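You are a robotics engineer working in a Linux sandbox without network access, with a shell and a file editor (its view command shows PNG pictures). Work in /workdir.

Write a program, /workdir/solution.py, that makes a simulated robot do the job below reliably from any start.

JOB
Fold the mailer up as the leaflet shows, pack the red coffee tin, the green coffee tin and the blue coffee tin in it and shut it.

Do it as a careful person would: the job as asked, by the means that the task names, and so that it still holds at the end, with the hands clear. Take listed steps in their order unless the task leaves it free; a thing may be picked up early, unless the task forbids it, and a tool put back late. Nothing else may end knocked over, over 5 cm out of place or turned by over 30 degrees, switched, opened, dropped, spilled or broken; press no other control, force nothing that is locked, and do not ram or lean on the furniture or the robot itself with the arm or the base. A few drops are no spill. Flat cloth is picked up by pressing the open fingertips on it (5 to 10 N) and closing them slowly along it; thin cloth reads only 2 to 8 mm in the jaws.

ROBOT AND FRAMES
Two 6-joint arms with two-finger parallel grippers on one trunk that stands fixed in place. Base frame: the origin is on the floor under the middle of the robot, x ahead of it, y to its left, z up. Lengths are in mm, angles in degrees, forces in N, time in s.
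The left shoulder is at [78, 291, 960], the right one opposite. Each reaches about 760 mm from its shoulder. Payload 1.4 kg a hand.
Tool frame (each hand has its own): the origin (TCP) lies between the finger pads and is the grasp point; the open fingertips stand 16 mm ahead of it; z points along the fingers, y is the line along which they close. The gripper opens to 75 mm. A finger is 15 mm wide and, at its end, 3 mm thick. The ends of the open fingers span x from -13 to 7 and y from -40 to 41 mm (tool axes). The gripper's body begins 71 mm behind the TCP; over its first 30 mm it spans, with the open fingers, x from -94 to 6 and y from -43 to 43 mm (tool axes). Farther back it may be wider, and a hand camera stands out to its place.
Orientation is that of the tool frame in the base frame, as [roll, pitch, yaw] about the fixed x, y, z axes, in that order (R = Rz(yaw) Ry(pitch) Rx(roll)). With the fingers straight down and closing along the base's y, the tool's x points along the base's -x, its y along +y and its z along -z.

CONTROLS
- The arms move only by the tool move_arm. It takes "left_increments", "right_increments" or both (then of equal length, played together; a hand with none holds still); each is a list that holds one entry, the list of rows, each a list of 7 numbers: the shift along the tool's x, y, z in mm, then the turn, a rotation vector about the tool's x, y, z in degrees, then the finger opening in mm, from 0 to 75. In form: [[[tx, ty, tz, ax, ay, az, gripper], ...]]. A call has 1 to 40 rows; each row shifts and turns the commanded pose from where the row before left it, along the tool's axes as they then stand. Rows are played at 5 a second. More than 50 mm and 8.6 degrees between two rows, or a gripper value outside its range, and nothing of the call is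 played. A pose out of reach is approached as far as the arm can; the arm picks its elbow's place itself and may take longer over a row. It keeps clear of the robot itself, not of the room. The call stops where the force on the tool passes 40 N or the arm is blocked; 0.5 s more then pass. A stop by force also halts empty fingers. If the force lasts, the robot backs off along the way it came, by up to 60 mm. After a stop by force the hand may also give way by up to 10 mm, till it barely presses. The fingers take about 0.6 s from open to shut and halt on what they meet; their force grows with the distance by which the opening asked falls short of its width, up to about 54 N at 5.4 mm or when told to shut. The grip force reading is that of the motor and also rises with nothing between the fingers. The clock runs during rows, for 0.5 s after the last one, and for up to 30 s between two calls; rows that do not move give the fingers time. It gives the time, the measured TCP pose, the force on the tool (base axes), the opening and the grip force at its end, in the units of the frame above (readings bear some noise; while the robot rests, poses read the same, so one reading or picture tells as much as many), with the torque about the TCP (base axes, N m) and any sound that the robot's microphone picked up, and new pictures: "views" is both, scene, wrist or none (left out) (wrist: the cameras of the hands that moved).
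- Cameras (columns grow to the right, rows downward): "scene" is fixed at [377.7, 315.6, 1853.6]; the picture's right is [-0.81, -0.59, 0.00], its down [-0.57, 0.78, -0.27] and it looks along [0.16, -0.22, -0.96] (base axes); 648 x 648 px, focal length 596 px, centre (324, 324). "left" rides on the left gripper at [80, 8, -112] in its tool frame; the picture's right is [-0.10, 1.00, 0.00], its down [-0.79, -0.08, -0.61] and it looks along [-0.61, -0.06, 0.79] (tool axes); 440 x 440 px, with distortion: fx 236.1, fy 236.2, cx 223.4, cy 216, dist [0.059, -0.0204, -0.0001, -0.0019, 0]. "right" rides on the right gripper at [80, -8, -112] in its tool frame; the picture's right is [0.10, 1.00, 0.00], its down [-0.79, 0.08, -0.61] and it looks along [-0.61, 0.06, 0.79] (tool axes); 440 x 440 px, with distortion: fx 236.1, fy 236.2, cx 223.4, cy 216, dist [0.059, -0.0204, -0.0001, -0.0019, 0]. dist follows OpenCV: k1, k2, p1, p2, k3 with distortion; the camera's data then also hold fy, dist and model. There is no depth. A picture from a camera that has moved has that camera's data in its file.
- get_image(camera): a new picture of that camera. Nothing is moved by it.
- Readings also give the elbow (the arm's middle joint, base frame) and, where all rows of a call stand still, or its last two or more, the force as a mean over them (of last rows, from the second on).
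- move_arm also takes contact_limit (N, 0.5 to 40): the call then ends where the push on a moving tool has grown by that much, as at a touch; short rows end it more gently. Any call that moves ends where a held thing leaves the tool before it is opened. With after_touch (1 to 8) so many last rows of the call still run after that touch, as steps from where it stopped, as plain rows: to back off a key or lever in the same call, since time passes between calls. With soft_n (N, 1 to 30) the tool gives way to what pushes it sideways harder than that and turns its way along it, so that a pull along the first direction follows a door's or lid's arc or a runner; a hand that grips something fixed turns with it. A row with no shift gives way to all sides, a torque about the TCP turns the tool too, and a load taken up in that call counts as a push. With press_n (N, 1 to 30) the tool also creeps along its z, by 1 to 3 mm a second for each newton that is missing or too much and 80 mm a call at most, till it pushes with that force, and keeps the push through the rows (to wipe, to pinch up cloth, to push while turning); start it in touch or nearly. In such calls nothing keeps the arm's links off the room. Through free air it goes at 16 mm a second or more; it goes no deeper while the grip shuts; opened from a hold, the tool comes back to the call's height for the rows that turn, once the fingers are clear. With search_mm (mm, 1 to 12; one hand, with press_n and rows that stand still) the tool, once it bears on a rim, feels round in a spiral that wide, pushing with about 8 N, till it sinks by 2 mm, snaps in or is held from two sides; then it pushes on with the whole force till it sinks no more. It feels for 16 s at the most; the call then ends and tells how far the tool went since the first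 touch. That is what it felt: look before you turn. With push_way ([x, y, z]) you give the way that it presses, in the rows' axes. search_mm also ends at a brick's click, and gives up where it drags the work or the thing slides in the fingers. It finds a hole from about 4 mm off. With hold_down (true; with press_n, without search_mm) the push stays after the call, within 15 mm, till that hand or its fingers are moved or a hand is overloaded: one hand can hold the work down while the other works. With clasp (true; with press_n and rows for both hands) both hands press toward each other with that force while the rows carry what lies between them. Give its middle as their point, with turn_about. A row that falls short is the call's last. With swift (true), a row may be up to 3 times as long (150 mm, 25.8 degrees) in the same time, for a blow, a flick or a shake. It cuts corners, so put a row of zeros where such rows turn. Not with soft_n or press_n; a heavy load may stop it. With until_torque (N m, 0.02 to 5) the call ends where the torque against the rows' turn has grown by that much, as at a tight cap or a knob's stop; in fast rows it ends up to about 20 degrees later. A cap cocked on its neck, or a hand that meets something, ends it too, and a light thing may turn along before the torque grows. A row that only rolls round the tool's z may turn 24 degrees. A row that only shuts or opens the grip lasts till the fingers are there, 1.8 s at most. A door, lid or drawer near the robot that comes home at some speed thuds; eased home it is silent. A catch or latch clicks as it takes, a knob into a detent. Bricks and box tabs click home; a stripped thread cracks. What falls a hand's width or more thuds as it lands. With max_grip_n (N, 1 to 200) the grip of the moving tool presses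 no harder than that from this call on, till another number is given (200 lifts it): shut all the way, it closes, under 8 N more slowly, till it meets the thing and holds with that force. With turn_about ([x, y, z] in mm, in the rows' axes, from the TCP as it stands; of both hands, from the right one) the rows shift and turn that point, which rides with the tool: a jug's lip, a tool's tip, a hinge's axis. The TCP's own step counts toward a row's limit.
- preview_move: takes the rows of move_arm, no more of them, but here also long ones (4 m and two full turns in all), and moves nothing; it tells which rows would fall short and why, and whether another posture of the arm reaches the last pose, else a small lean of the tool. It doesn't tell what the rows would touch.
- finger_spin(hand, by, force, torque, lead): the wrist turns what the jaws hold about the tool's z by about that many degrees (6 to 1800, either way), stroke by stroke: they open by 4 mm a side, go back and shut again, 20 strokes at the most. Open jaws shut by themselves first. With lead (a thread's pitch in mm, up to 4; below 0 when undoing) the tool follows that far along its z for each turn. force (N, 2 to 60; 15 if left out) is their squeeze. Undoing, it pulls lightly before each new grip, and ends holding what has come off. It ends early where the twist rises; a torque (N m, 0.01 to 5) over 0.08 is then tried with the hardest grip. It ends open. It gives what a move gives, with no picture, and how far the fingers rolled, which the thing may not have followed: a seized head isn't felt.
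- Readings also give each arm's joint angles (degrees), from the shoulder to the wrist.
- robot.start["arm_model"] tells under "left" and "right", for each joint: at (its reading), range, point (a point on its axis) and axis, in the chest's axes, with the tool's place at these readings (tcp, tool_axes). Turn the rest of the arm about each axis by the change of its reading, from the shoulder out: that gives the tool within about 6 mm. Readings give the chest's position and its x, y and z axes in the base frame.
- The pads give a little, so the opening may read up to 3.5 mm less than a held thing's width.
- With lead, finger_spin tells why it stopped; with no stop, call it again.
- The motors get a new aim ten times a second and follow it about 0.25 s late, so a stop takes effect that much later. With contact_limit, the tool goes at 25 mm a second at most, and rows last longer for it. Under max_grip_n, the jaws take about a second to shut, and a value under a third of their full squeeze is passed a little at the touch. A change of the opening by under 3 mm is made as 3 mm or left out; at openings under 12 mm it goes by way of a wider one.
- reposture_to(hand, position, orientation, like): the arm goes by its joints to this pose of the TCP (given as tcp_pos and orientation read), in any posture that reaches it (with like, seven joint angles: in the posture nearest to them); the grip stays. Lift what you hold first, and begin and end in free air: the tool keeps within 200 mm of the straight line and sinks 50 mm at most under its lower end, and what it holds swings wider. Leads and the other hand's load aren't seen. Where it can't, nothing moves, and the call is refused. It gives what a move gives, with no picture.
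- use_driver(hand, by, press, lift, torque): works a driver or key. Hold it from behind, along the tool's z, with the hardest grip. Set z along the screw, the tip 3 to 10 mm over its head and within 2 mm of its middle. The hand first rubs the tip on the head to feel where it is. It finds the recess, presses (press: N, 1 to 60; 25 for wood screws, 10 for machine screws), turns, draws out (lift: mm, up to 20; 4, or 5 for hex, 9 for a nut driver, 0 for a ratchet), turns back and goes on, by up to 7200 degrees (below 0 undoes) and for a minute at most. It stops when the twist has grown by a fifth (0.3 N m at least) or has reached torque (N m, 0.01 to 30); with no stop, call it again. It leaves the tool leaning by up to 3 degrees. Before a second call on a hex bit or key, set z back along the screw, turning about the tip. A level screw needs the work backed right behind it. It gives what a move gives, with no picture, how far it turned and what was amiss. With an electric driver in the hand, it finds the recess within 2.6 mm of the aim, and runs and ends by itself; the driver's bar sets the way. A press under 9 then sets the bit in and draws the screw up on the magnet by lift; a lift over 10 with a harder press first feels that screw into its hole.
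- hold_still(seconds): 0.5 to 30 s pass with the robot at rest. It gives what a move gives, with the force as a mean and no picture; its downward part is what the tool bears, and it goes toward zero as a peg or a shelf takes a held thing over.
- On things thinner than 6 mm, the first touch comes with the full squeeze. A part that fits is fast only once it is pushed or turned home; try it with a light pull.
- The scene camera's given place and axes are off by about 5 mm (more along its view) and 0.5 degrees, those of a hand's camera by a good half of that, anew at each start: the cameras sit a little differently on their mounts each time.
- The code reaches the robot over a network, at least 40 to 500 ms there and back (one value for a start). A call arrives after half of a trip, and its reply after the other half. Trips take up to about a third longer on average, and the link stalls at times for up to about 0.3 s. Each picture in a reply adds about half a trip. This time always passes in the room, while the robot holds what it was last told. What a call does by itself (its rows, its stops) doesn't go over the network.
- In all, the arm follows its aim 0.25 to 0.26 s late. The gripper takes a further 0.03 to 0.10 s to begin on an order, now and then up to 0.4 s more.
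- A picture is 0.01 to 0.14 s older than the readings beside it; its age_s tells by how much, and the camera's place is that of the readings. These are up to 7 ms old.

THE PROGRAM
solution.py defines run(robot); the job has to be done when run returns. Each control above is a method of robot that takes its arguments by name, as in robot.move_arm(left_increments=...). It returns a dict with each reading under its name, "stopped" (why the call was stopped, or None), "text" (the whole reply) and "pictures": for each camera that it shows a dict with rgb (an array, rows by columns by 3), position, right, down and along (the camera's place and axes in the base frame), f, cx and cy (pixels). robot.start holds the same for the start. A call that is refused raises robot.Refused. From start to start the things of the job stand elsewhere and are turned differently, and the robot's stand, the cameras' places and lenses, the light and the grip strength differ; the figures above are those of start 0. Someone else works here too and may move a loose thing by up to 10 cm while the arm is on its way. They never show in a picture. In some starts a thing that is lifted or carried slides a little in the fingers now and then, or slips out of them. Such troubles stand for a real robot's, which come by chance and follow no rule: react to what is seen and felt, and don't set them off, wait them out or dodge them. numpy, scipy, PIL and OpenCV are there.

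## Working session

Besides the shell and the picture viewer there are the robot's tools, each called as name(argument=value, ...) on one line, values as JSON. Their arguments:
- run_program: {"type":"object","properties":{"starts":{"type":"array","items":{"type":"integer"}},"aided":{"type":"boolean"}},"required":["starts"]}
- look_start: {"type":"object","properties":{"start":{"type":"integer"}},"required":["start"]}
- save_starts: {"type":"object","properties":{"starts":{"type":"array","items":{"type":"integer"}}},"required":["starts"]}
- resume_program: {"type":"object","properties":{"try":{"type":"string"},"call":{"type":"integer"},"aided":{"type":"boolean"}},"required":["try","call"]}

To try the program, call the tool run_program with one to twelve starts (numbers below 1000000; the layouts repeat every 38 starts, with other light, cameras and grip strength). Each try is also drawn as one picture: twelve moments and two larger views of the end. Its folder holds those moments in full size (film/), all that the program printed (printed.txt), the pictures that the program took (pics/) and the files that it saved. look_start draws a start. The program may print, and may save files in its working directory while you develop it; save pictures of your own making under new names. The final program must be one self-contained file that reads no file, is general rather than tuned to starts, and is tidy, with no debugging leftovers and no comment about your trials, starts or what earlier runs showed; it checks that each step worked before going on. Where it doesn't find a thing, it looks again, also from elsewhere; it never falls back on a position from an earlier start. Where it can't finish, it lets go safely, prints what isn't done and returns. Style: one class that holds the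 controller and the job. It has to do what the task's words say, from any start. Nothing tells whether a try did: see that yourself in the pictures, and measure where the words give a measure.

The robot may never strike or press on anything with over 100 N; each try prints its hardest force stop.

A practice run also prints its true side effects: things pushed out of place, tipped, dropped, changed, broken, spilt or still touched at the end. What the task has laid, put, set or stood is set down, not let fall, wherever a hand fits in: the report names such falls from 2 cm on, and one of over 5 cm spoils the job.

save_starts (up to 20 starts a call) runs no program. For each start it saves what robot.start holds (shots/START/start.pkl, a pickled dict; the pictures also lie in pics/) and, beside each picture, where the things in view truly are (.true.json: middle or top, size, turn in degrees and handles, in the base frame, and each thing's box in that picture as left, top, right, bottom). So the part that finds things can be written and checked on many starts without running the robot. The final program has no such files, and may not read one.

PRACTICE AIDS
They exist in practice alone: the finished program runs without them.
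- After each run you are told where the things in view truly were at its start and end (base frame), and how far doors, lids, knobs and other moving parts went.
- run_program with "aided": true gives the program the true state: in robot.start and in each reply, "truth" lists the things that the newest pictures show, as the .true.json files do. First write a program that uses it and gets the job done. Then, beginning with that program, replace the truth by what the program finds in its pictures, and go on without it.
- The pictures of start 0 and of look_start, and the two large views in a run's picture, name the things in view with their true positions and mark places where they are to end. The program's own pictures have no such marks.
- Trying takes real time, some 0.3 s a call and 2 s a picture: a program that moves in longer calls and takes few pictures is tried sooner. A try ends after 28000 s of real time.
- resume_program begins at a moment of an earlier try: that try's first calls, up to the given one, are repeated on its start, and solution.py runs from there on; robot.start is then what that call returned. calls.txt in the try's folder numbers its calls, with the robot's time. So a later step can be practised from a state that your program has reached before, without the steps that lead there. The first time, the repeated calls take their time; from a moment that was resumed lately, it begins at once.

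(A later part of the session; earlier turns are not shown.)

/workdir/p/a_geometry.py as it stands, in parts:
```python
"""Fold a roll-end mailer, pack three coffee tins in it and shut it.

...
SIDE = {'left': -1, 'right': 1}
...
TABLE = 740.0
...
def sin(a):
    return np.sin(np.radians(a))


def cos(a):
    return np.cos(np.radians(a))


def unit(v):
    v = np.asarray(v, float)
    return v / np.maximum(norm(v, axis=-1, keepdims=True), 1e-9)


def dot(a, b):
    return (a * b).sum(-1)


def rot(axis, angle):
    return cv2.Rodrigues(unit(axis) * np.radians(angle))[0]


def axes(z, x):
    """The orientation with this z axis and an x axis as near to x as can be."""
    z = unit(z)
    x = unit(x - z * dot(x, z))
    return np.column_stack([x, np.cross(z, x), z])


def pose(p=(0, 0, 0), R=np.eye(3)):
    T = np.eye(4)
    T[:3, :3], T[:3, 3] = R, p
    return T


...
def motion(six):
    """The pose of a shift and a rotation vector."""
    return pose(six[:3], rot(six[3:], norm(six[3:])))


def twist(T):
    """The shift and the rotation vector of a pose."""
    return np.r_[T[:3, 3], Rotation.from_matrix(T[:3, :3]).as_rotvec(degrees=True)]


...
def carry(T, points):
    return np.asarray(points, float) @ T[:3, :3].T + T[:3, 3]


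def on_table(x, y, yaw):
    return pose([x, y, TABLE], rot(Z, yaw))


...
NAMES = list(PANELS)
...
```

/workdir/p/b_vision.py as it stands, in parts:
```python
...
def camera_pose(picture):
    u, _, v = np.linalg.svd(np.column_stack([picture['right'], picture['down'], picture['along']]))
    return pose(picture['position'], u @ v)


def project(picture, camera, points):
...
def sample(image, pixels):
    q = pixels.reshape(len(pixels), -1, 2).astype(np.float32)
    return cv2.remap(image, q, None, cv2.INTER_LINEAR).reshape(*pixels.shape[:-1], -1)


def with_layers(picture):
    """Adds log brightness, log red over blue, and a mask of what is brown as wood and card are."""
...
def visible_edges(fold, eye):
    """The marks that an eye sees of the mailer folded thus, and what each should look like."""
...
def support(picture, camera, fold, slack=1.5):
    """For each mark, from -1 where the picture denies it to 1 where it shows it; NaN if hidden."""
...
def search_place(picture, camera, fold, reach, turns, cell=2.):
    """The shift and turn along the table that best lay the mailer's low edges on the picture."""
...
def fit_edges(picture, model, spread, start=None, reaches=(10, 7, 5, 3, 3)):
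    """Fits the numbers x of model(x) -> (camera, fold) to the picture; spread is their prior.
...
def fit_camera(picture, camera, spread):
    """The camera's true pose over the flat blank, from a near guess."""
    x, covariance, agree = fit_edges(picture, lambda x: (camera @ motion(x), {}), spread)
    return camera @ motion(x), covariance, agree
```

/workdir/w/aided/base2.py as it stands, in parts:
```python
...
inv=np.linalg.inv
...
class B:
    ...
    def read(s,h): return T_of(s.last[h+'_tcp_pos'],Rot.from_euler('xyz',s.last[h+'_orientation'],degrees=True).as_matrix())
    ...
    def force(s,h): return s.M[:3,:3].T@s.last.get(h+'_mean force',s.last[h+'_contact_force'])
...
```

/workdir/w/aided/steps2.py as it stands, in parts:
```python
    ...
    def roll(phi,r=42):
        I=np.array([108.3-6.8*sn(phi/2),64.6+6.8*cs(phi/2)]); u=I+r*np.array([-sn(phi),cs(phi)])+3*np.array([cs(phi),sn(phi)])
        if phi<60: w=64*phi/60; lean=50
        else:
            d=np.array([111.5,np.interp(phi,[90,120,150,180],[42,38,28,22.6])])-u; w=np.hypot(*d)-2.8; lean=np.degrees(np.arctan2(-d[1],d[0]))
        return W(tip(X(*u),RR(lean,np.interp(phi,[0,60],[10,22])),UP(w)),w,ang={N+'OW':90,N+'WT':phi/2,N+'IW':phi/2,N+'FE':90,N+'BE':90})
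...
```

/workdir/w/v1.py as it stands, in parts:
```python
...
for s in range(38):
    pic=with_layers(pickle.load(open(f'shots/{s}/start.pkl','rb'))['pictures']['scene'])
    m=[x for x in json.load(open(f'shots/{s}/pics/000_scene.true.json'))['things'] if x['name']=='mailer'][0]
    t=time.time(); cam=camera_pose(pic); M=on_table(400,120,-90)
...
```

```bash
cd /workdir; cat >> p/b_vision.py <<'E'

def search_creases(picture, camera, fold, doubt):
    """Tries each doubtful crease through its angles, from the floor outward."""
    fold, expected = dict(fold), fold
    for name in NAMES:
        if doubt.get(name, 0) > 4:
            span = min(3 * doubt[name], 120)
            step = 1.5 if name in ('back', 'lid') else 3
            angles = [a for a in expected[name] + np.arange(-span, span + .1, step) if -70 < a < 140]
            scores = [np.nansum(support(picture, camera, {**fold, name: a}, 3) + .4)
                      - ((a - expected[name]) / doubt[name]) ** 2 for a in angles]
            fold[name] = angles[np.argmax(scores)]
    return fold


def fit_mailer(picture, camera, place, fold, doubt):
    """The mailer's place and creases, from a guess and the doubt about each crease.

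    Also gives how well each crease was seen (its standard error) and the share of marks that agree.
    """
    names = list(doubt)
    place = place @ search_place(picture, inv(place) @ camera, fold, 120, range(-20, 21, 2))

    def model(x):
        return (inv(place @ pose([x[0], x[1], 0], rot(Z, x[2]))) @ camera,
                {**fold, **{k: fold[k] + a for k, a in zip(names, x[3:])}})

    spread = np.r_[10, 10, 3, [doubt[k] for k in names]]
    x = np.zeros(len(spread))
    for reaches in ((7, 5), (5, 4, 3, 3)):
        view, guess = model(x)
        guess = search_creases(picture, view, guess, doubt)
        x[3:] = [guess[k] - fold[k] for k in names]
        x, covariance, agree = fit_edges(picture, model, spread, x, reaches)
    view, found = model(x)
    shown = np.isfinite(support(picture, view, found)).sum()
    errors = dict(zip(names, np.sqrt(np.diag(covariance))[3:]))
    return camera @ inv(view), found, errors, agree / max(shown, 60)

E
cat > w/dev.py <<'E'
import pickle,json,time,sys,glob
def long_name(n):
    n=n[7:].replace('outer wall','wall').replace('wall top','top').replace('inner wall','inner').replace('front wall','front').replace('back wall','back').replace('tuck flap','tuck').replace('lid wing','wing')
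    return n
def short(k): return {'front':'FW','back':'BW','lid':'L','tuck':'TF'}.get(k) or k[0].upper()+{'front ear':'FE','back ear':'BE','wall':'OW','top':'WT','inner':'IW','wing':'WG'}[k.split(' ',1)[1]]
def truth_of(things,fold):
    M=None
    for t in things or []:
        if t['name']=='mailer': M=on_table(*t['centre'][:2],t['yaw'])
        elif 'now' in t: fold[long_name(t['name'])]=t['now']
    return M
def draw(pic,camera,fold,s=2,box=None):
    im=cv2.resize(pic['rgb'][:,:,::-1],None,fx=s,fy=s,interpolation=cv2.INTER_CUBIC); e=visible_edges(fold,camera[:3,3]); v=support(pic,camera,fold)[e.index]
    for p,a in zip(project(pic,camera,e.at+e.lift),v): cv2.circle(im,tuple(int(x) for x in (p+.5)*s),1,(255,0,0) if np.isnan(a) else (0,255,0) if a>0 else (0,0,255),-1)
    if box:
        c=((project(pic,camera,np.array([[0,40,50.]]))[0]+.5)*s).astype(int); im=cv2.getRectSubPix(im,(box,box),tuple(map(float,c)))
    return im
E
cat > w/v2.py <<'E'
exec(open('p/a_geometry.py').read()+open('p/b_vision.py').read()+open('w/dev.py').read())
np.set_printoptions(precision=1,suppress=True,linewidth=200)
pic=with_layers(pickle.load(open('runs/024_start14/log.pkl','rb'))[0][2].get('pictures',{}).get('scene') or pickle.load(open('shots/14/start.pkl','rb'))['pictures']['scene'])
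M=on_table(353,66,-102); C=inv(M)@camera_pose(pic); C=inv(search_place(pic,C,{},40,range(-4,5)))@C
C,_,n=fit_camera(pic,C,[8,8,8,.5,.5,.5]); CAM=M@C; print(n,twist(inv(camera_pose(pic))@CAM))
rng=np.random.default_rng(0); ims=[]; fold={}
for run in('024','033','037','040','044','045','046','047','048'):
    L=pickle.load(open(glob.glob(f'runs/{run}_*/log.pkl')[0],'rb'))
    if run=='037': fold.update({'right back ear':0,'front':91})
    for tag,_,r in L:
        M=truth_of(r.get('truth'),fold); p=(r.get('pictures') or {}).get('scene')
        if p is None or M is None or tag not in('off','park','img','back','up','out'): continue
        assert set(fold)<=set(NAMES),fold
        p=with_layers(p); t=time.time()
        doubt={k:(10 if 'ear' in k or 'wing' in k or k=='tuck' else 5 if k in('front','back','lid') else 3) for k in NAMES[1:]}
        g={k:fold.get(k,0)+rng.normal()*doubt[k]*.7 for k in doubt}
        P,f,err,q=fit_mailer(p,CAM,M@motion(np.r_[rng.normal(size=2)*20,0,0,0,rng.normal()*4]),g,doubt)
        print(run,tag,twist(inv(M)@P)[[0,1,5]],round(q,2),round(time.time()-t,1),*[f'{short(k)}:{f[k]-fold.get(k,0):.0f}±{err[k]:.0f}' for k in doubt if abs(f[k]-fold.get(k,0))>doubt[k]*.5+1])
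        ims.append(draw(p,inv(P)@CAM,f,2,440))
pickle.dump(ims,open('/tmp/ims.pkl','wb'))
E
python3 w/v2.py
```

```text
278 [ 6.3  4.4 11.5  0.   0.2 -0.2]
024 park [ 0.1 -0.3 -0.3] 0.83 3.9 L:5±3 LOW:3±3
024 off [-0.  -0.1 -0.3] 0.81 3.9 L:6±3
024 off [-0.4 -0.8 -0.2] 0.8 3.8 LBE:8±7 LIW:3±3 RFE:10±5 RWT:-3±3
024 off [ 0.3 -0.2 -0.1] 0.82 3.7 L:5±3 LBE:8±8 RFE:8±4
024 off [-0.1  0.1 -0.1] 0.82 3.7 LIW:-3±3 RWT:4±3 RWG:11±9
033 out [ 0.4 -0.6  0.4] 0.82 3.6 LOW:3±3 RWT:-5±3Traceback (most recent call last):
  File "/workdir/w/v2.py", line 17, in <module>
    P,f,err,q=fit_mailer(p,CAM,M@motion(np.r_[rng.normal(size=2)*20,0,0,0,rng.normal()*4]),g,doubt)
              ~~~~~~~~~~^^^^^^^^^^^^^^^^^^^^^^^^^^^^^^^^^^^^^^^^^^^^^^^^^^^^^^^^^^^^^^^^^^^^^^^^^^^
  File "<string>", line 401, in fit_mailer
  File "<string>", line 381, in search_creases
    return _wrapfunc(a, 'argmax', axis=axis, out=out, **kwds)
    return _wrapit(obj, method, *args, **kwds)
    result = getattr(arr, method)(*args, **kwds)
ValueError: attempt to get argmax of an empty sequence
```

```bash
cd /workdir; python3 - <<'E'
s=open('p/b_vision.py').read()
s=s.replace("angles = [a for a in expected[name] + np.arange(-span, span + .1, step) if -70 < a < 140]","angles = np.unique(np.clip(expected[name] + np.arange(-span, span + .1, step), -70, 140))")
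open('p/b_vision.py','w').write(s)
E
sed -i "s/for run in('024',/for run in(/" w/v2.py; python3 w/v2.py; python3 - <<'E'
import pickle,cv2,numpy as np
ims=pickle.load(open('/tmp/ims.pkl','rb')); print(len(ims)); ims=[ims[int(i)] for i in np.linspace(0,len(ims)-1,9)]
cv2.imwrite('/workdir/w/m.png',np.vstack([np.hstack(ims[i:i+3]) for i in(0,3,6)]))
E
```

```text
278 [ 6.3  4.4 11.5  0.   0.2 -0.2]
033 out [ 0.5 -0.6  0.4] 0.83 3.5 LOW:3±3 RBE:6±6
033 park [ 0.8 -2.  -0. ] 0.47 3.0 FW:8±2 BW:-21±2 L:-6±3 TF:19±2 LBE:-6±2 LWG:11±2 RBE:-12±4
033 back [ 0.3 -1.  -0.1] 0.71 3.1 L:-6±1 TF:22±1 LFE:9±10 LIW:3±3 LWG:12±2 RBE:18±2 RWT:-3±3 RWG:6±2
033 back [ 0.5 -0.4 -0.3] 0.68 3.0 LFE:-8±10
037 back [-0.6 -0.1 -0.2] 0.68 3.2 LWT:-3±3 LIW:-3±3 RWT:4±3
037 back [ 0.1 -0.7 -0.3] 0.78 3.3 LFE:-10±10 LOW:3±3 ROW:3±2 RWT:-5±3
037 back [-0.1 -0.4  0.1] 0.73 3.4 LBE:17±1 LOW:3±3
037 back [ 0.2 -0.5  0. ] 0.79 3.3 LOW:4±3 RWT:-4±3
037 off [-0.  -1.3 -0. ] 0.64 3.2 LWT:-5±3 ROW:5±3
040 off [ 1.  -1.1 -0.2] 0.67 3.1 TF:19±1 LBE:-10±10 LOW:4±3 LWT:-4±3 LWG:12±2 RFE:-7±10 RBE:15±4 RWG:7±2
044 back [ 0.2 -1.4 -0.4] 0.67 3.0 LBE:18±1 ROW:-3±3
044 off [-2.8 -1.2 -0.1] 0.68 2.7 LBE:-8±2 RIW:3±2
044 up [-0.6 41.2  0.9] 0.61 2.7 BW:7±2 L:9±2 TF:-14±1 LFE:6±2 LBE:-8±1 LIW:-3±2 LWG:6±2 RFE:-22±10 RBE:-10±2
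044 up [ 5.  -1.5 -0.1] 0.79 2.6 BW:9±1 L:-14±1 TF:6±1 LOW:-3±1 ROW:5±3 RWG:-12±2
044 up [ 0.7 -0.8  0.2] 0.8 2.6 BW:9±1 L:-14±1 TF:7±1 LFE:7±1 LBE:7±2 LOW:-8±1 LWG:-8±2 RWT:3±2
045 back [ 0.  -1.3 -0.3] 0.63 2.9 BW:9±1 L:-10±1 TF:8±1 RIW:3±2
045 off [-0.9 -1.8 -0.3] 0.73 2.5 BW:7±1 L:-10±1 LIW:3±3 LWG:-8±2 RWG:-7±2
045 up [ 0.  40.3  0.5] 0.55 2.5 BW:10±1 LFE:-9±2 LBE:-9±2 LIW:-3±3 LWG:17±2 RWG:9±2
045 up [-0.  -2.1 -0.1] 0.74 2.5 FW:4±1 BW:6±1 L:-15±1 TF:20±1 LIW:-4±2 LWG:12±2 RBE:-6±10 ROW:3±3 RWG:10±2
045 up [ 5.  -1.6 -0.5] 0.84 2.3 BW:7±1 L:-11±1 TF:6±1 LBE:-12±1 LOW:-4±1 ROW:5±2
045 back [-0.6  0.5 -0.3] 0.85 2.3 FW:-12±2
045 back [-0.6 21.5 -0. ] 0.75 2.0 L:9±3 TF:-12±6 LBE:-9±2 RFE:-6±4 RIW:-6±3
045 back [-0.5 -0.9 -0.6] 0.81 2.2 RFE:8±10 RBE:-7±10 ROW:4±3
045 back [-0.4  2.5 -0.4] 0.76 2.2 BW:4±1 L:-4±2 TF:6±4 LIW:3±3
045 img [-0.1  1.6 -0.1] 0.78 2.1 BW:6±1 L:-7±1 TF:10±5 LBE:-8±1
045 off [ -5.6 -15.8   8.3] 0.43 2.0 FW:5±1 L:-7±1 TF:-28±6 LOW:4±3 RFE:-11±4
045 img [-0.7  0.  -0.5] 0.84 2.2 LBE:-8±1 LIW:-4±3 RFE:8±2
046 back [ 0.1 -1.4 -0.3] 0.88 2.6 BW:7±1 L:-16±1 TF:22±1 LFE:12±2 RBE:9±2 RWT:4±3
046 img [ 4.6 -0.9 -0.3] 0.66 2.4 BW:8±1 TF:-7±1 LFE:-6±1 LBE:-7±1 LOW:-4±1 LWT:-4±2 LWG:-15±2 RFE:16±2 ROW:6±1 RWT:-3±2 RWG:-19±1
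046 back [ 0.3 -1.3 -0.3] 0.73 2.4 BW:8±1 LFE:11±1 RFE:-12±2 RWG:7±2
046 off [ 0.   4.5 -0.4] 0.8 2.3 BW:4±1 RFE:9±10 RBE:-9±10
046 img [ 0.2  6.1 -0.3] 0.8 2.3 BW:6±1 L:-4±2 LFE:6±2 LOW:8±0 LIW:-3±3 RBE:-12±6 ROW:-5±1 RIW:5±3
047 back [-0.1  1.1 -0. ] 0.86 2.3 LIW:-5±2 RBE:25±2 RWG:7±3
048 off [-0.6  0.3 -0.3] 0.77 2.1 BW:4±2 TF:-6±3 RFE:6±7 RBE:9±10 ROW:5±1
048 img [-0.5 -0.  -0.5] 0.8 2.3 BW:5±1 TF:10±10 RFE:7±10 ROW:5±1
35
```

View /workdir/w/m.png

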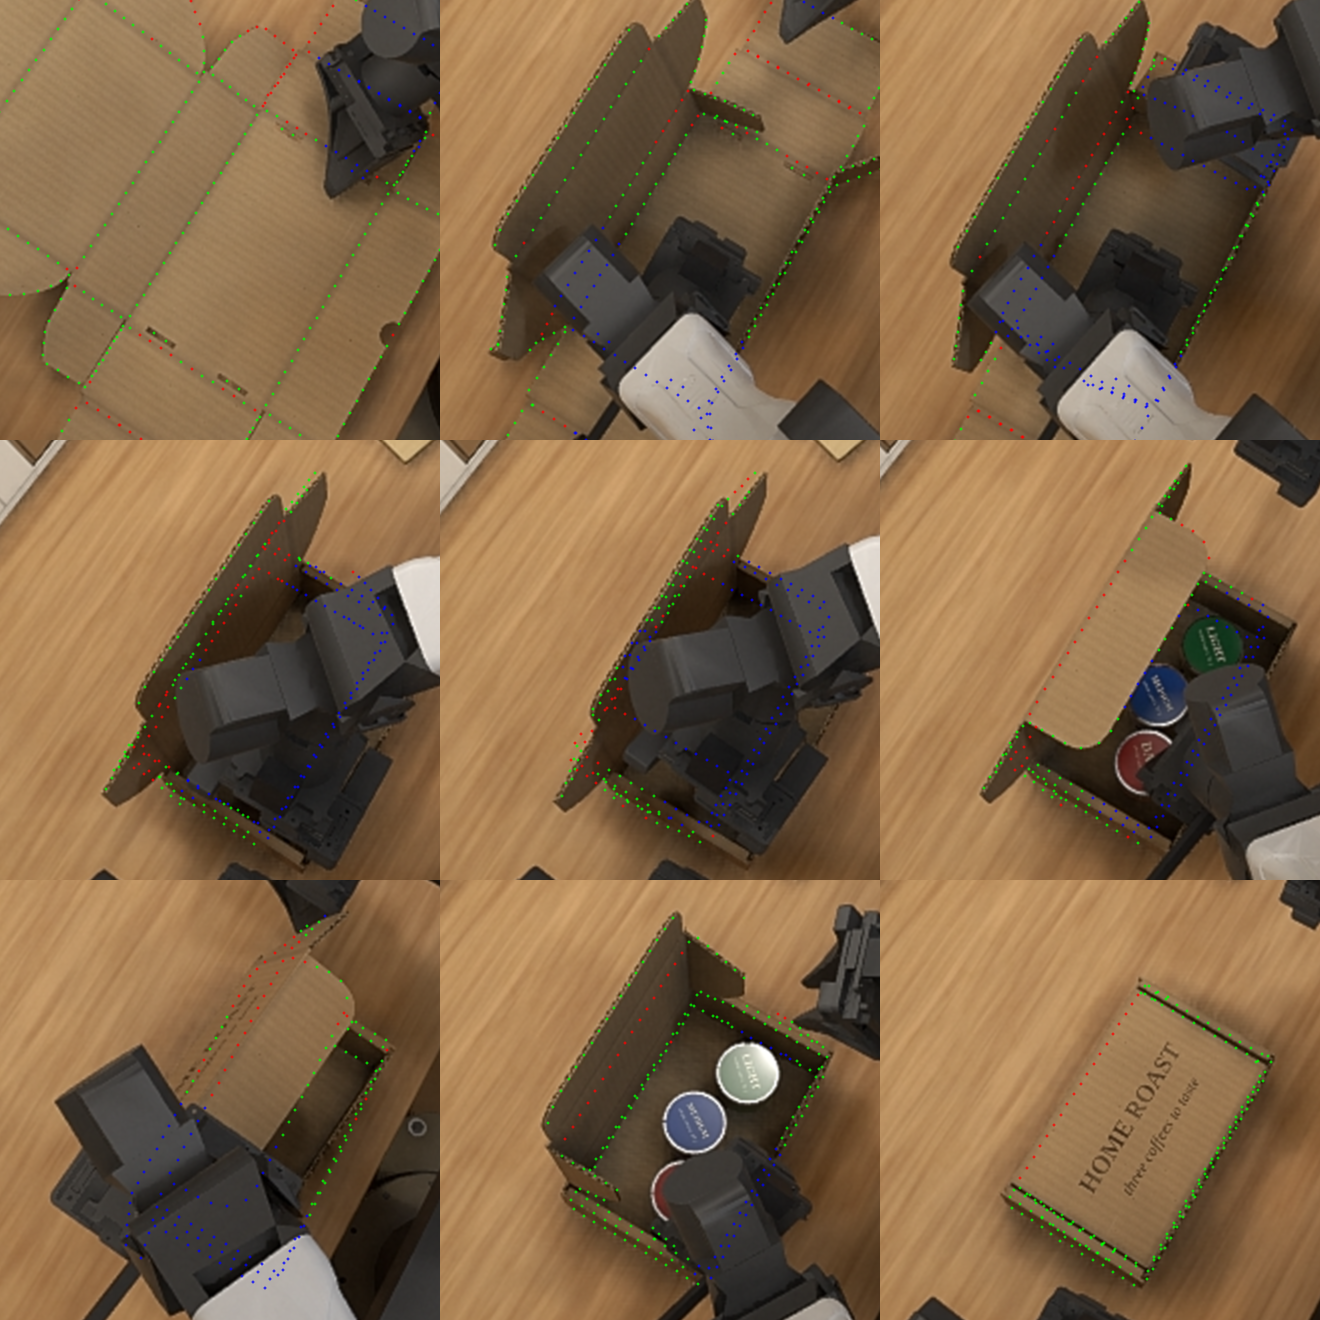

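```bash
cd /workdir; cat > p/c_things.py <<'E'

# ---------------------------------------------------------------- seeing the other things

TIN_RADIUS, TIN_HEIGHT, BOARD_HEIGHT = 27.5, 37., 10.
COLOURS = ('red', 'green', 'blue')


def top_view(picture, camera, xs, ys, z):
    """The log colours that the picture shows on a level plane; 0 outside it."""
    rgb = cv2.GaussianBlur(picture['rgb'].astype(np.float32), (0, 0), .7) + 4
    plane = np.stack(np.broadcast_arrays(xs[:, None], ys, TABLE + z), -1)
    return sample(np.log(rgb), project(picture, camera, plane))


def find_lids(picture, camera, xs, ys, z, count):
    """The best round, bright-rimmed, not brown things on a plane: (score, place, colour)."""
    view = top_view(picture, camera, xs, ys, z)
    cell = xs[1] - xs[0]
    red, green, blue = np.moveaxis(view, -1, 0)
    odd = np.maximum((.33 - (green - blue) * 1.6) * 6, (abs(red - green - .27) - .3) * 6)
    odd = np.clip(odd, 0, 1) * (view.mean(2) > 2.8)
    ticks = np.arange(-int(36 / cell), int(36 / cell) + 1) * cell
    radius, bearing = np.hypot(ticks, ticks[:, None]), np.arctan2(ticks, ticks[:, None])

    def mean(layer, weights):
        return cv2.filter2D(layer.astype(np.float32), -1, (weights / weights.sum()).astype(np.float32))

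    dx, dy = (ndimage.gaussian_filter(blue, 1.2 / cell, order=o) / cell for o in ((1, 0), (0, 1)))
    ring = np.exp(-.5 * ((radius - TIN_RADIUS) / 1.5) ** 2)
    rim = np.array([mean(np.clip(-9 * (dx * np.cos(a) + dy * np.sin(a)), -.3, 1),
                         ring * (np.cos(bearing - a) > cos(15))) for a in np.arange(12) * np.pi / 6])
    score = np.sort(rim, 0)[:9].mean(0) + .6 * mean(odd, radius < 24) - .4 * mean(odd, abs(radius - 33) < 2)
    lids = []
    for _ in range(count):
        i, j = np.unravel_index(score.argmax(), score.shape)
        near = np.hypot(xs[:, None] - xs[i], ys - ys[j])
        colour = np.median(view[near < 22], 0)
        lids.append((score[i, j], np.array([xs[i], ys[j]]), colour - colour.mean()))
        score[near < 48] = -9
    return lids


def find_leaflet(picture, camera):
    """Points on the outline of the white stand behind the mailer, as it shows on the table."""
    xs, ys = np.arange(300, 1000, 4.), np.arange(-400, 700, 4.)
    view = top_view(picture, camera, xs, ys, 0)
    tint, light = view[..., 0] - view[..., 2], view.mean(2)
    table = (xs[:, None] < 650) & (light > 0)
    white = (tint < .4 * np.median(tint[table])) & (light > np.median(light[table]) - .3) & (xs[:, None] > 600)
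    white = ndimage.binary_closing(ndimage.binary_opening(white, iterations=2), iterations=2)
    labels, count = ndimage.label(white)
    if not count:
        return np.zeros((0, 2))
    i, j = np.nonzero(labels == 1 + np.bincount(labels[white] - 1).argmax())
    hull = cv2.convexHull(np.column_stack([xs[i], ys[j]]).astype(np.float32))[:, 0]
    return np.linspace(hull, np.roll(hull, 1, 0), 25).reshape(-1, 2)


def find_fingertip(picture, guess):
    """The middle of the last bit of the dark finger whose end lies near this pixel, or None."""
    x0, y0 = int(guess[0]) - 22, int(guess[1]) - 20
    grey = picture['rgb'][y0:y0 + 46, x0:x0 + 45].astype(np.float32).sum(2)
    dark, bright = np.percentile(grey[-8:], 10), np.median(grey[:8])
    square = np.ones((3, 3))
    labels, _ = ndimage.label(ndimage.binary_opening(grey < dark + .4 * (bright - dark), square), square)
    foot = labels[-2][labels[-2] > 0]
    if bright < 2 * dark + 30 or not len(foot):
        return None
    finger = labels == np.bincount(foot).argmax()
    top = finger.any(1).argmax()
    near = ndimage.binary_dilation(finger, square, 2)
    around, core = ndimage.binary_dilation(near, square, 2) & ~near, ndimage.binary_erosion(finger, square)
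    around[top + 8:], core[top + 10:] = False, False
    if not 4 <= top <= 34 or not core.any():
        return None
    dark, bright = np.median(grey[core]), np.median(grey[around])
    cover = np.clip((bright - grey) / max(bright - dark, 1), 0, 1) * near
    rows = np.arange(47)
    depth = np.interp(45 * (picture['f'] / 236) ** 2, np.r_[0, np.cumsum(cover.sum(1))] + rows * 1e-6, rows)
    return np.array([x0, y0]) + ndimage.center_of_mass(np.clip(depth - rows[:-1], 0, 1)[:, None] * cover)[::-1]

E
cat > p/d_arms.py <<'E'

# ---------------------------------------------------------------- the arms

TIP = np.array([2.5, 0, 14])                           # the end of the shut fingers, tool frame
STIFFNESS = np.array([300, 380, 220, 13, 13.5, 10.])   # of the joints, N m / rad
FLEX = .13                                             # give that the joints' readings miss
UPPER_ARM, FOREARM, ELBOW_BEND = 264., 252.2, 13.77
BULK = np.array([[85, 0, -122, 25], [-44, 0, -166, 40], [-10, 30, -90, 22], [-10, -30, -90, 22],
                 [-75, 30, -90, 22], [-75, -30, -90, 22], [0, 0, 10, 12.]])   # balls round a hand
Way = namedtuple('Way', 'pose grip force at', defaults=(None, None, None, TIP))


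def shoulder(hand):
    return np.array([60., -300. * SIDE[hand], 960.])


def bearings(azimuth):
    zero = np.zeros_like(azimuth)
    return np.stack([cos(azimuth), sin(azimuth), zero], -1), np.stack([-sin(azimuth), cos(azimuth), zero], -1)


def angle_of(y, x):
    return np.degrees(np.arctan2(y, x))


def solve_arm(hand, T):
    """The joint angles for tool poses in the base frame, and how far the arm is stretched."""
    x, z = T[..., :3, 0], T[..., :3, 2]
    wrist = T[..., :3, 3] - 166.5 * z - 44 * x - shoulder(hand)
    azimuth = angle_of(wrist[..., 1], wrist[..., 0])
    radial, across = bearings(azimuth)
    pitch = angle_of(dot(z, radial), z[..., 2]) % 360
    link = radial * sin(pitch)[..., None] + Z * cos(pitch)[..., None]
    r, h = dot(wrist - 73.9 * link, radial) - 20, (wrist - 73.9 * link)[..., 2]
    stretch = np.hypot(r, h)
    elbow = np.degrees(np.arccos(np.clip(
        (stretch ** 2 - UPPER_ARM ** 2 - FOREARM ** 2) / (2 * UPPER_ARM * FOREARM), -1, 1)))
    q2 = angle_of(r, h) - angle_of(FOREARM * sin(elbow), UPPER_ARM + FOREARM * cos(elbow))
    q3 = elbow + ELBOW_BEND
    q5 = np.degrees(np.arcsin(np.clip(dot(z, across), -1, 1)))
    x0 = np.cross(across, link)
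    return np.stack([azimuth, q2, q3, pitch - q2 - q3, q5, angle_of(dot(x, np.cross(z, x0)), dot(x, x0))], -1), stretch


def joints(hand, T):
    return solve_arm(hand, T)[0]


def arm_chain(hand, q):
    """The points from shoulder to wrist, and the tool's pose, for one set of joint angles."""
    radial, across = bearings(q[0])
    upper, fore, link = (radial * sin(a) + Z * cos(a) for a in (q[1], q[1] + q[2] - ELBOW_BEND, q[1:4].sum()))
    chain = np.cumsum([shoulder(hand) + 20 * radial, UPPER_ARM * upper, FOREARM * fore, 73.9 * link], 0)
    z, x0 = link * cos(q[4]) + across * sin(q[4]), np.cross(across, link)
    x = x0 * cos(q[5]) + np.cross(z, x0) * sin(q[5])
    return chain, pose(chain[-1] + 166.5 * z + 44 * x, axes(z, x))


def tool_at(hand, q):
    return arm_chain(hand, q)[1]


def reach_margin(hand, T):
    """About how many mm tool poses keep from the arm's limits and from the robot's trunk."""
    q, stretch = solve_arm(hand, T)
    balls = T[..., :3, :3] @ BULK[:, :3].T + T[..., :3, 3:]
    trunk = np.hypot(np.maximum(balls[..., 0, :] - 150, 0), np.maximum(balls[..., 2, :] - 850, 0)) - BULK[:, 3]
    spare = 3 * ([118, 175, 88, 88, 118] - abs(q[..., 1:]))
    return np.minimum(np.minimum(trunk.min(-1), spare.min(-1)), UPPER_ARM + FOREARM - stretch)


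def joint_lead(hand, q, force, at):
    """How far the soft joints must be led for the tool point to push with this force."""
    J = np.array([carry(tool_at(hand, q + d), at) - carry(tool_at(hand, q), at) for d in np.eye(6) * .01])
    return np.degrees(J / 1000 / np.radians(.01) @ force / STIFFNESS) * (1 + FLEX)


def hand_points(hand, grip):
    """Points on the fingers, the gripper's body, the camera and the wrist, tool frame."""
    points = []
    for z in np.arange(14, -72, -7.):
        back = np.interp(-z, [-16, 0, 24, 39, 48, 50], [-3, -20, -40, -60, -85, -94])
        thick = np.interp(14 - z, [0, 20, 40, 65, 85], [2.75, 6, 11, 21, 24])
        for x in np.linspace(back, 7, max(2, int((7 - back) / 14))):
            y = min(grip / 2 + (thick if x > -45 else min(thick, 10)), max(43, grip / 2 + 3))
            points += [(x, y, z), (x, -y, z)]
    points += [(x, y, z) for x in np.linspace(-94, 6, 6) for y in (-43, 0, 43) for z in (-71, -101)]
    points += [(85 + x, y - 8 * SIDE[hand], z - 122) for x in (-17, 17) for y in (-15, 15) for z in (-17, 17)]
    points += [(x, 0, -118) for x in range(0, 70, 15)]
    points += [(33 * cos(a) - 44, 33 * sin(a), z) for a in range(0, 360, 45) for z in (-125, -165, -195)]
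    return np.array(points)


def motor_points(hand, T):
    """Points on the wrist motor, which juts out sideways, base frame."""
    wrist = carry(T, [-44, 0, -166.5])
    across = bearings(joints(hand, T)[0])[1]
    out = unit(np.cross(T[:3, 2], across))
    return np.array([wrist + out * length + 31 * (across * cos(a) + np.cross(out, across) * sin(a))
                     for length in (50, 82) for a in range(0, 360, 45)])


def tip_at(p, R, at=TIP):
    """The tool pose that puts a tool point at p."""
    return pose(np.asarray(p, float) - R @ at, R)


def across_jaws(hand, lean, yaw=0, ahead=0):
    """Leaning in from the hand's own side, camera toward the robot, jaws closing across the mailer."""
    s = SIDE[hand]
    return rot(X, ahead) @ rot(Z, -s * yaw) @ axes([-s * sin(lean), 0, -cos(lean)], -Y)


def along_jaws(hand, lean, ahead=0, yaw=0):
    """Leaning in from the hand's own side, camera outward, jaws closing from front to back."""
    s = SIDE[hand]
    return rot(Z, -s * yaw) @ rot(X, ahead) @ axes([-s * sin(lean), 0, -cos(lean)], s * X)


def leaning(azimuth, lean, spin=0):
    """Leaning out along an azimuth with the camera behind, then spun about the fingers."""
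    return rot(Z, azimuth) @ axes([sin(lean), 0, -cos(lean)], -X) @ rot(Z, spin)

E
cat > w/v3.py <<'E'
exec(''.join(open(f).read() for f in('p/a_geometry.py','p/b_vision.py','p/c_things.py','p/d_arms.py','w/dev.py')))
np.set_printoptions(precision=1,suppress=True,linewidth=200); ims=[]
for s in range(38):
    pic=pickle.load(open(f'shots/{s}/start.pkl','rb'))['pictures']['scene']
    T=np.array([x['centre'][:2] for x in json.load(open(f'shots/{s}/pics/000_scene.true.json'))['things'] if x['name']=='coffee tin'])
    t=time.time(); L=find_lids(pic,camera_pose(pic),np.arange(180,800,1.5),np.arange(-540,400,1.5),47,4); lf=find_leaflet(pic,camera_pose(pic))
    print(s,*[f"{sc:.2f}{'*' if norm(T-p,axis=1).min()<25 else ' '}" for sc,p,c in L],*[f'{c[0]-c[1]:.2f}/{c[2]-c[1]:.2f}' for sc,p,c in L if norm(T-p,axis=1).min()<25],int(lf[:,0].min()),end=' | ' if s%2==0 else '\n')
    v=np.exp(top_view(pic,camera_pose(pic),T[:,0].mean()+np.arange(135,-135,-1.5),T[:,1].mean()+np.arange(135,-135,-1.5),47))[...,::-1].clip(0,255).astype(np.uint8).copy()
    for sc,p,c in L: cv2.circle(v,tuple(((T.mean(0)+135-p)/1.5).astype(int)[::-1].tolist()),21,(0,255,255),1)
    cv2.putText(v,str(s),(3,15),0,.5,(255,255,255),1); ims.append(v)
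print(time.time()-t)
ims+=[ims[0]*0]*2
cv2.imwrite('w/m.png',np.vstack([np.hstack(ims[i:i+8]) for i in range(0,40,8)]))
E
python3 w/v3.py
```

```text
0 1.11* 0.70* 0.63  0.52  -0.32/0.52 -0.62/-0.46 820 | 1 1.32* 1.04* 0.98* 0.75  -0.09/-0.13 -0.23/0.44 0.68/-0.08 788
2 1.08* 1.07* 1.03* 0.84  -0.26/0.46 -0.21/-0.28 0.56/-0.12 796 | 3 1.24* 1.14* 1.03* 0.81  -0.13/0.36 0.44/-0.07 -0.39/-0.33 736
4 1.10* 0.90* 0.70* 0.65  -0.25/0.50 -0.46/-0.44 0.90/-0.15 816 | 5 1.16* 0.99* 0.95* 0.58  0.57/-0.08 -0.30/-0.32 -0.37/0.59 824
6 1.00* 0.83  0.62  0.56  -0.30/0.52 700 | 7 1.42* 1.38* 1.31* 0.77  0.01/-0.09 -0.02/0.25 0.45/-0.07 724
8 0.84  0.80* 0.70* 0.64  -0.25/0.49 -0.65/-0.53 740 | 9 1.31* 1.13* 0.88* 0.62  -0.10/0.26 -0.42/-0.35 0.73/-0.11 816
10 0.84  0.66  0.66* 0.60  1.09/-0.18 748 | 11 0.98* 0.87* 0.84* 0.78  -0.48/-0.35 -0.39/0.58 0.90/-0.13 768
12 0.65  0.63  0.63  0.60  720 | 13 0.86* 0.80  0.78* 0.63  -0.36/0.58 0.98/-0.15 720
14 0.90* 0.84  0.67* 0.60  -0.38/0.55 -0.56/-0.51 760 | 15 0.87* 0.79  0.66* 0.62  -0.38/0.61 0.97/-0.15 724
16 1.24* 1.00* 0.81  0.70* -0.12/0.35 -0.38/-0.36 1.05/-0.16 724 | 17 1.40* 1.36* 0.99* 0.78  -0.09/-0.10 -0.20/0.44 0.75/-0.09 768
18 1.22* 1.12* 0.99* 0.70  -0.31/0.48 0.62/-0.15 -0.12/-0.27 724 | 19 1.36* 1.01* 0.67  0.64* -0.00/0.12 -0.31/-0.28 1.16/-0.18 712
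20 1.14* 1.02* 0.59  0.58  -0.25/0.48 -0.46/-0.41 780 | 21 1.02* 0.84  0.62* 0.59  -0.24/0.51 0.90/-0.14 688
22 0.86* 0.66  0.56  0.56* -0.27/0.61 -0.35/-0.34 692 | 23 1.32* 1.22* 0.78* 0.60  -0.01/0.12 -0.05/-0.11 0.86/-0.09 812
24 1.12* 0.82* 0.70  0.64* -0.27/0.46 -0.58/-0.54 1.12/-0.26 712 | 25 1.38* 1.17* 0.94* 0.56  -0.06/0.23 -0.23/-0.21 0.87/-0.09 892
26 0.87* 0.86  0.80* 0.63  0.61/-0.13 -0.46/-0.47 740 | 27 1.30* 0.97* 0.91* 0.74  0.35/-0.08 -0.42/0.55 -0.47/-0.44 756
28 1.37* 1.27* 1.11* 0.90  -0.19/0.47 0.42/-0.07 -0.50/-0.38 760 | 29 1.28* 0.97* 0.88* 0.78  0.29/-0.03 -0.40/0.61 -0.34/-0.32 796
30 1.09* 0.84  0.62  0.58  -0.34/0.53 696 | 31 1.38* 1.08* 0.86* 0.61  -0.07/-0.10 0.62/-0.10 -0.02/0.07 888
32 1.07* 0.88* 0.83* 0.59  -0.32/0.53 -0.50/-0.44 0.71/-0.11 808 | 33 1.02* 0.84  0.62  0.60  -0.35/0.55 692
34 1.21* 0.75  0.69* 0.68  -0.16/0.39 0.29/0.03 680 | 35 1.11* 0.86* 0.80  0.60  -0.20/0.45 0.80/-0.14 752
36 0.62  0.59  0.57  0.51  688 | 37 1.30* 1.24* 0.77* 0.74  -0.07/0.22 -0.14/-0.15 1.08/-0.10 736
0.20241928100585938
```

View /workdir/w/m.png

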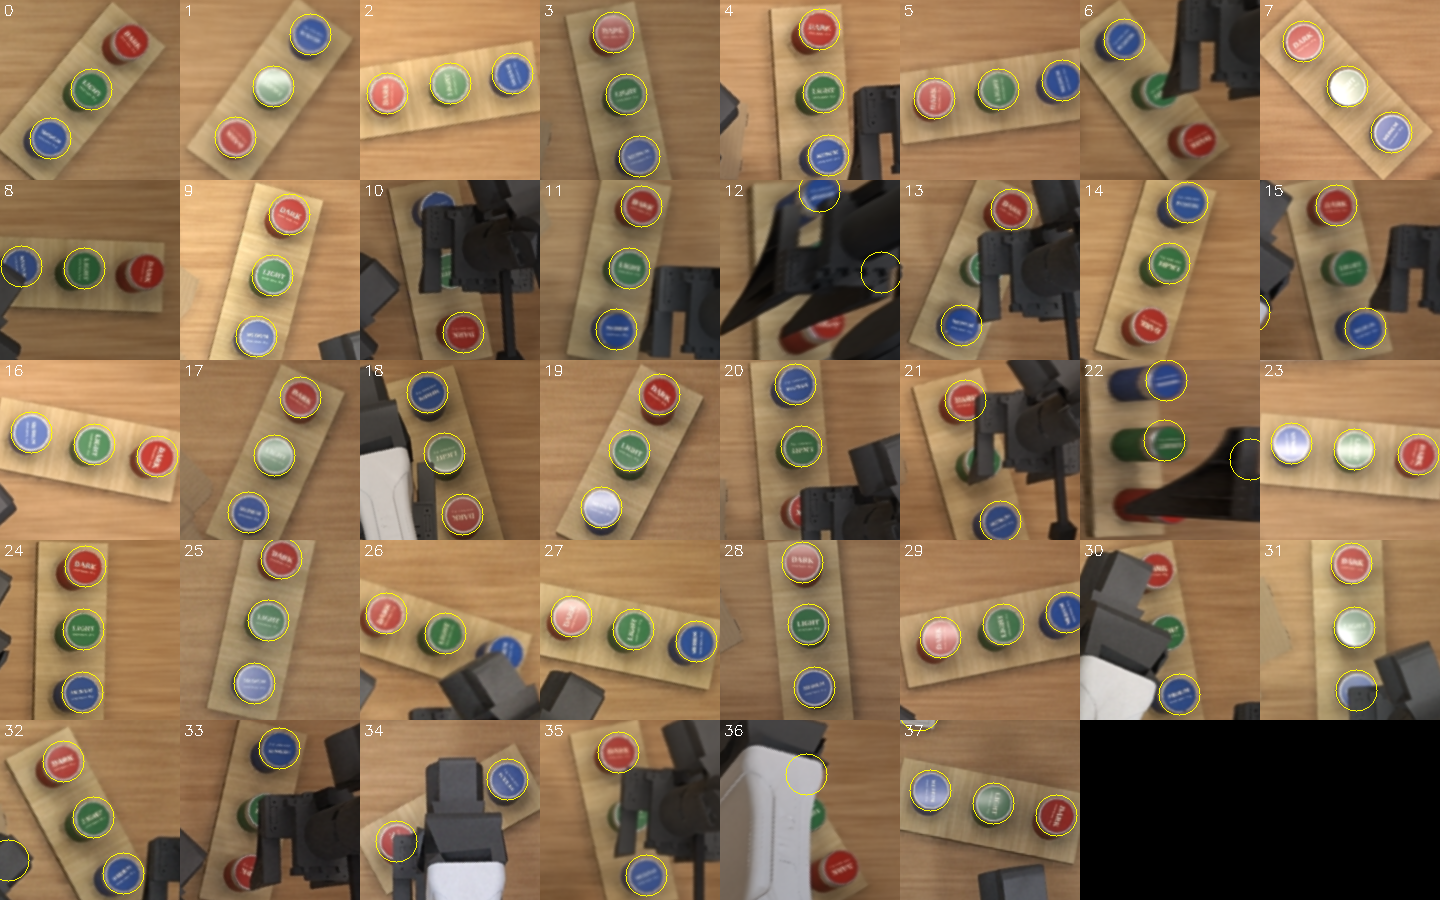

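```bash
cd /workdir; python3 - <<'E'
s=open('p/c_things.py').read()
a=s.index('def find_lids'); b=s.index('def find_leaflet')
s=s[:a]+'''def find_lids(picture, camera, xs, ys, z, count):
    """The likeliest tins with their lids at height z, each as (score, place, colour)."""
    cell = xs[1] - xs[0]
    ticks = np.arange(-int(36 / cell), int(36 / cell) + 1) * cell
    radius, bearing = np.hypot(ticks, ticks[:, None]), np.arctan2(ticks, ticks[:, None])
    top, foot = (top_view(picture, camera, xs, ys, level) for level in (z, z - TIN_HEIGHT))
    glare = np.log(np.median(picture['rgb'][..., 0]) + 4.)

    def painted(view):
        r, g, b = np.moveaxis(view, -1, 0)
        signs = [(r - g) - 1.3 * (g - b) - .1, np.minimum(g - r, g - b) - .03, b - r - .2,
                 np.minimum(b - glare, b - r + .3)]
        return np.clip(8 * np.max(signs, 0) + .5, 0, 1) * (view.max(2) > 3)

    def mean(layer, weights):
        return cv2.filter2D(layer.astype(np.float32), -1, (weights / weights.sum()).astype(np.float32))

    dx, dy = (ndimage.gaussian_filter(top.min(2), 1.2 / cell, order=o) / cell for o in ((1, 0), (0, 1)))
    ring = np.exp(-.5 * ((radius - TIN_RADIUS + 2) / 2) ** 2)
    rim = [mean(np.minimum(10 * abs(dx * np.cos(a) + dy * np.sin(a)), 1), ring * (np.cos(bearing - a) > cos(15)))
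           for a in np.arange(12) * np.pi / 6]
    score = (.6 * mean(painted(top), radius < 23) + .2 * mean(painted(foot), radius < 23)
             - .7 * mean(painted(top), abs(radius - 33) < 2) + .6 * np.sort(rim, 0)[:10].mean(0))
    lids = []
    for _ in range(count):
        i, j = np.unravel_index(score.argmax(), score.shape)
        near = np.hypot(xs[:, None] - xs[i], ys - ys[j])
        colour = np.median(top[near < 22], 0)
        lids.append((score[i, j], np.array([xs[i], ys[j]]), colour - colour.mean()))
        score[near < 50] = -9
    return lids


'''+s[b:]
open('p/c_things.py','w').write(s)
E
sed -i 's/,\*\[f.{c\[0\]-c\[1\].*<25\],int(lf\[:,0\].min()),end=. | . if s%2==0/,end=" | " if s%4<3/' w/v3.py; python3 w/v3.py
```

```text
0 1.16* 1.15* 1.08* 0.68  | 1 1.22* 1.14* 1.12* 0.67  | 2 1.20* 1.15* 1.14* 0.85  | 3 1.18* 1.18* 1.13* 0.71 
4 1.17* 1.16* 1.15* 0.72  | 5 1.17* 1.14* 1.12* 0.63  | 6 1.13* 1.12* 0.90* 0.73  | 7 1.24* 1.23* 1.19* 0.64 
8 1.20* 1.11* 0.93* 0.73  | 9 1.20* 1.18* 1.16* 0.70  | 10 1.19* 0.73  0.68  0.65  | 11 1.15* 1.10* 1.10* 0.70 
12 0.81* 0.74  0.66  0.65  | 13 1.14* 1.09* 0.71  0.66  | 14 1.15* 1.13* 1.10* 0.72  | 15 1.13* 1.12* 1.10* 0.70 
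16 1.20* 1.20* 1.16* 0.71  | 17 1.27* 1.21* 1.19* 0.69  | 18 1.22* 1.20* 1.16* 0.69  | 19 1.17* 1.14* 1.12* 0.62 
20 1.18* 1.17* 0.68  0.66  | 21 1.10* 1.06* 0.73  0.66  | 22 1.09* 1.08* 0.94  0.86  | 23 1.19* 1.12* 1.09* 0.66 
24 1.17* 1.16* 1.10* 0.75  | 25 1.22* 1.22* 1.20* 0.67  | 26 1.12* 1.11* 0.74  0.72* | 27 1.16* 1.13* 1.12* 0.70 
28 1.30* 1.26* 1.18* 0.57  | 29 1.17* 1.13* 1.11* 0.78  | 30 1.16* 0.84* 0.73  0.70* | 31 1.22* 1.16* 0.76* 0.63 
32 1.17* 1.13* 1.12* 0.68  | 33 1.12* 0.89* 0.74  0.66  | 34 1.19* 0.72* 0.65  0.60  | 35 1.20* 1.16* 0.70  0.70 
36 1.19* 0.66  0.64  0.58  | 37 1.20* 1.17* 1.11* 0.72  | 0.29628562927246094
```

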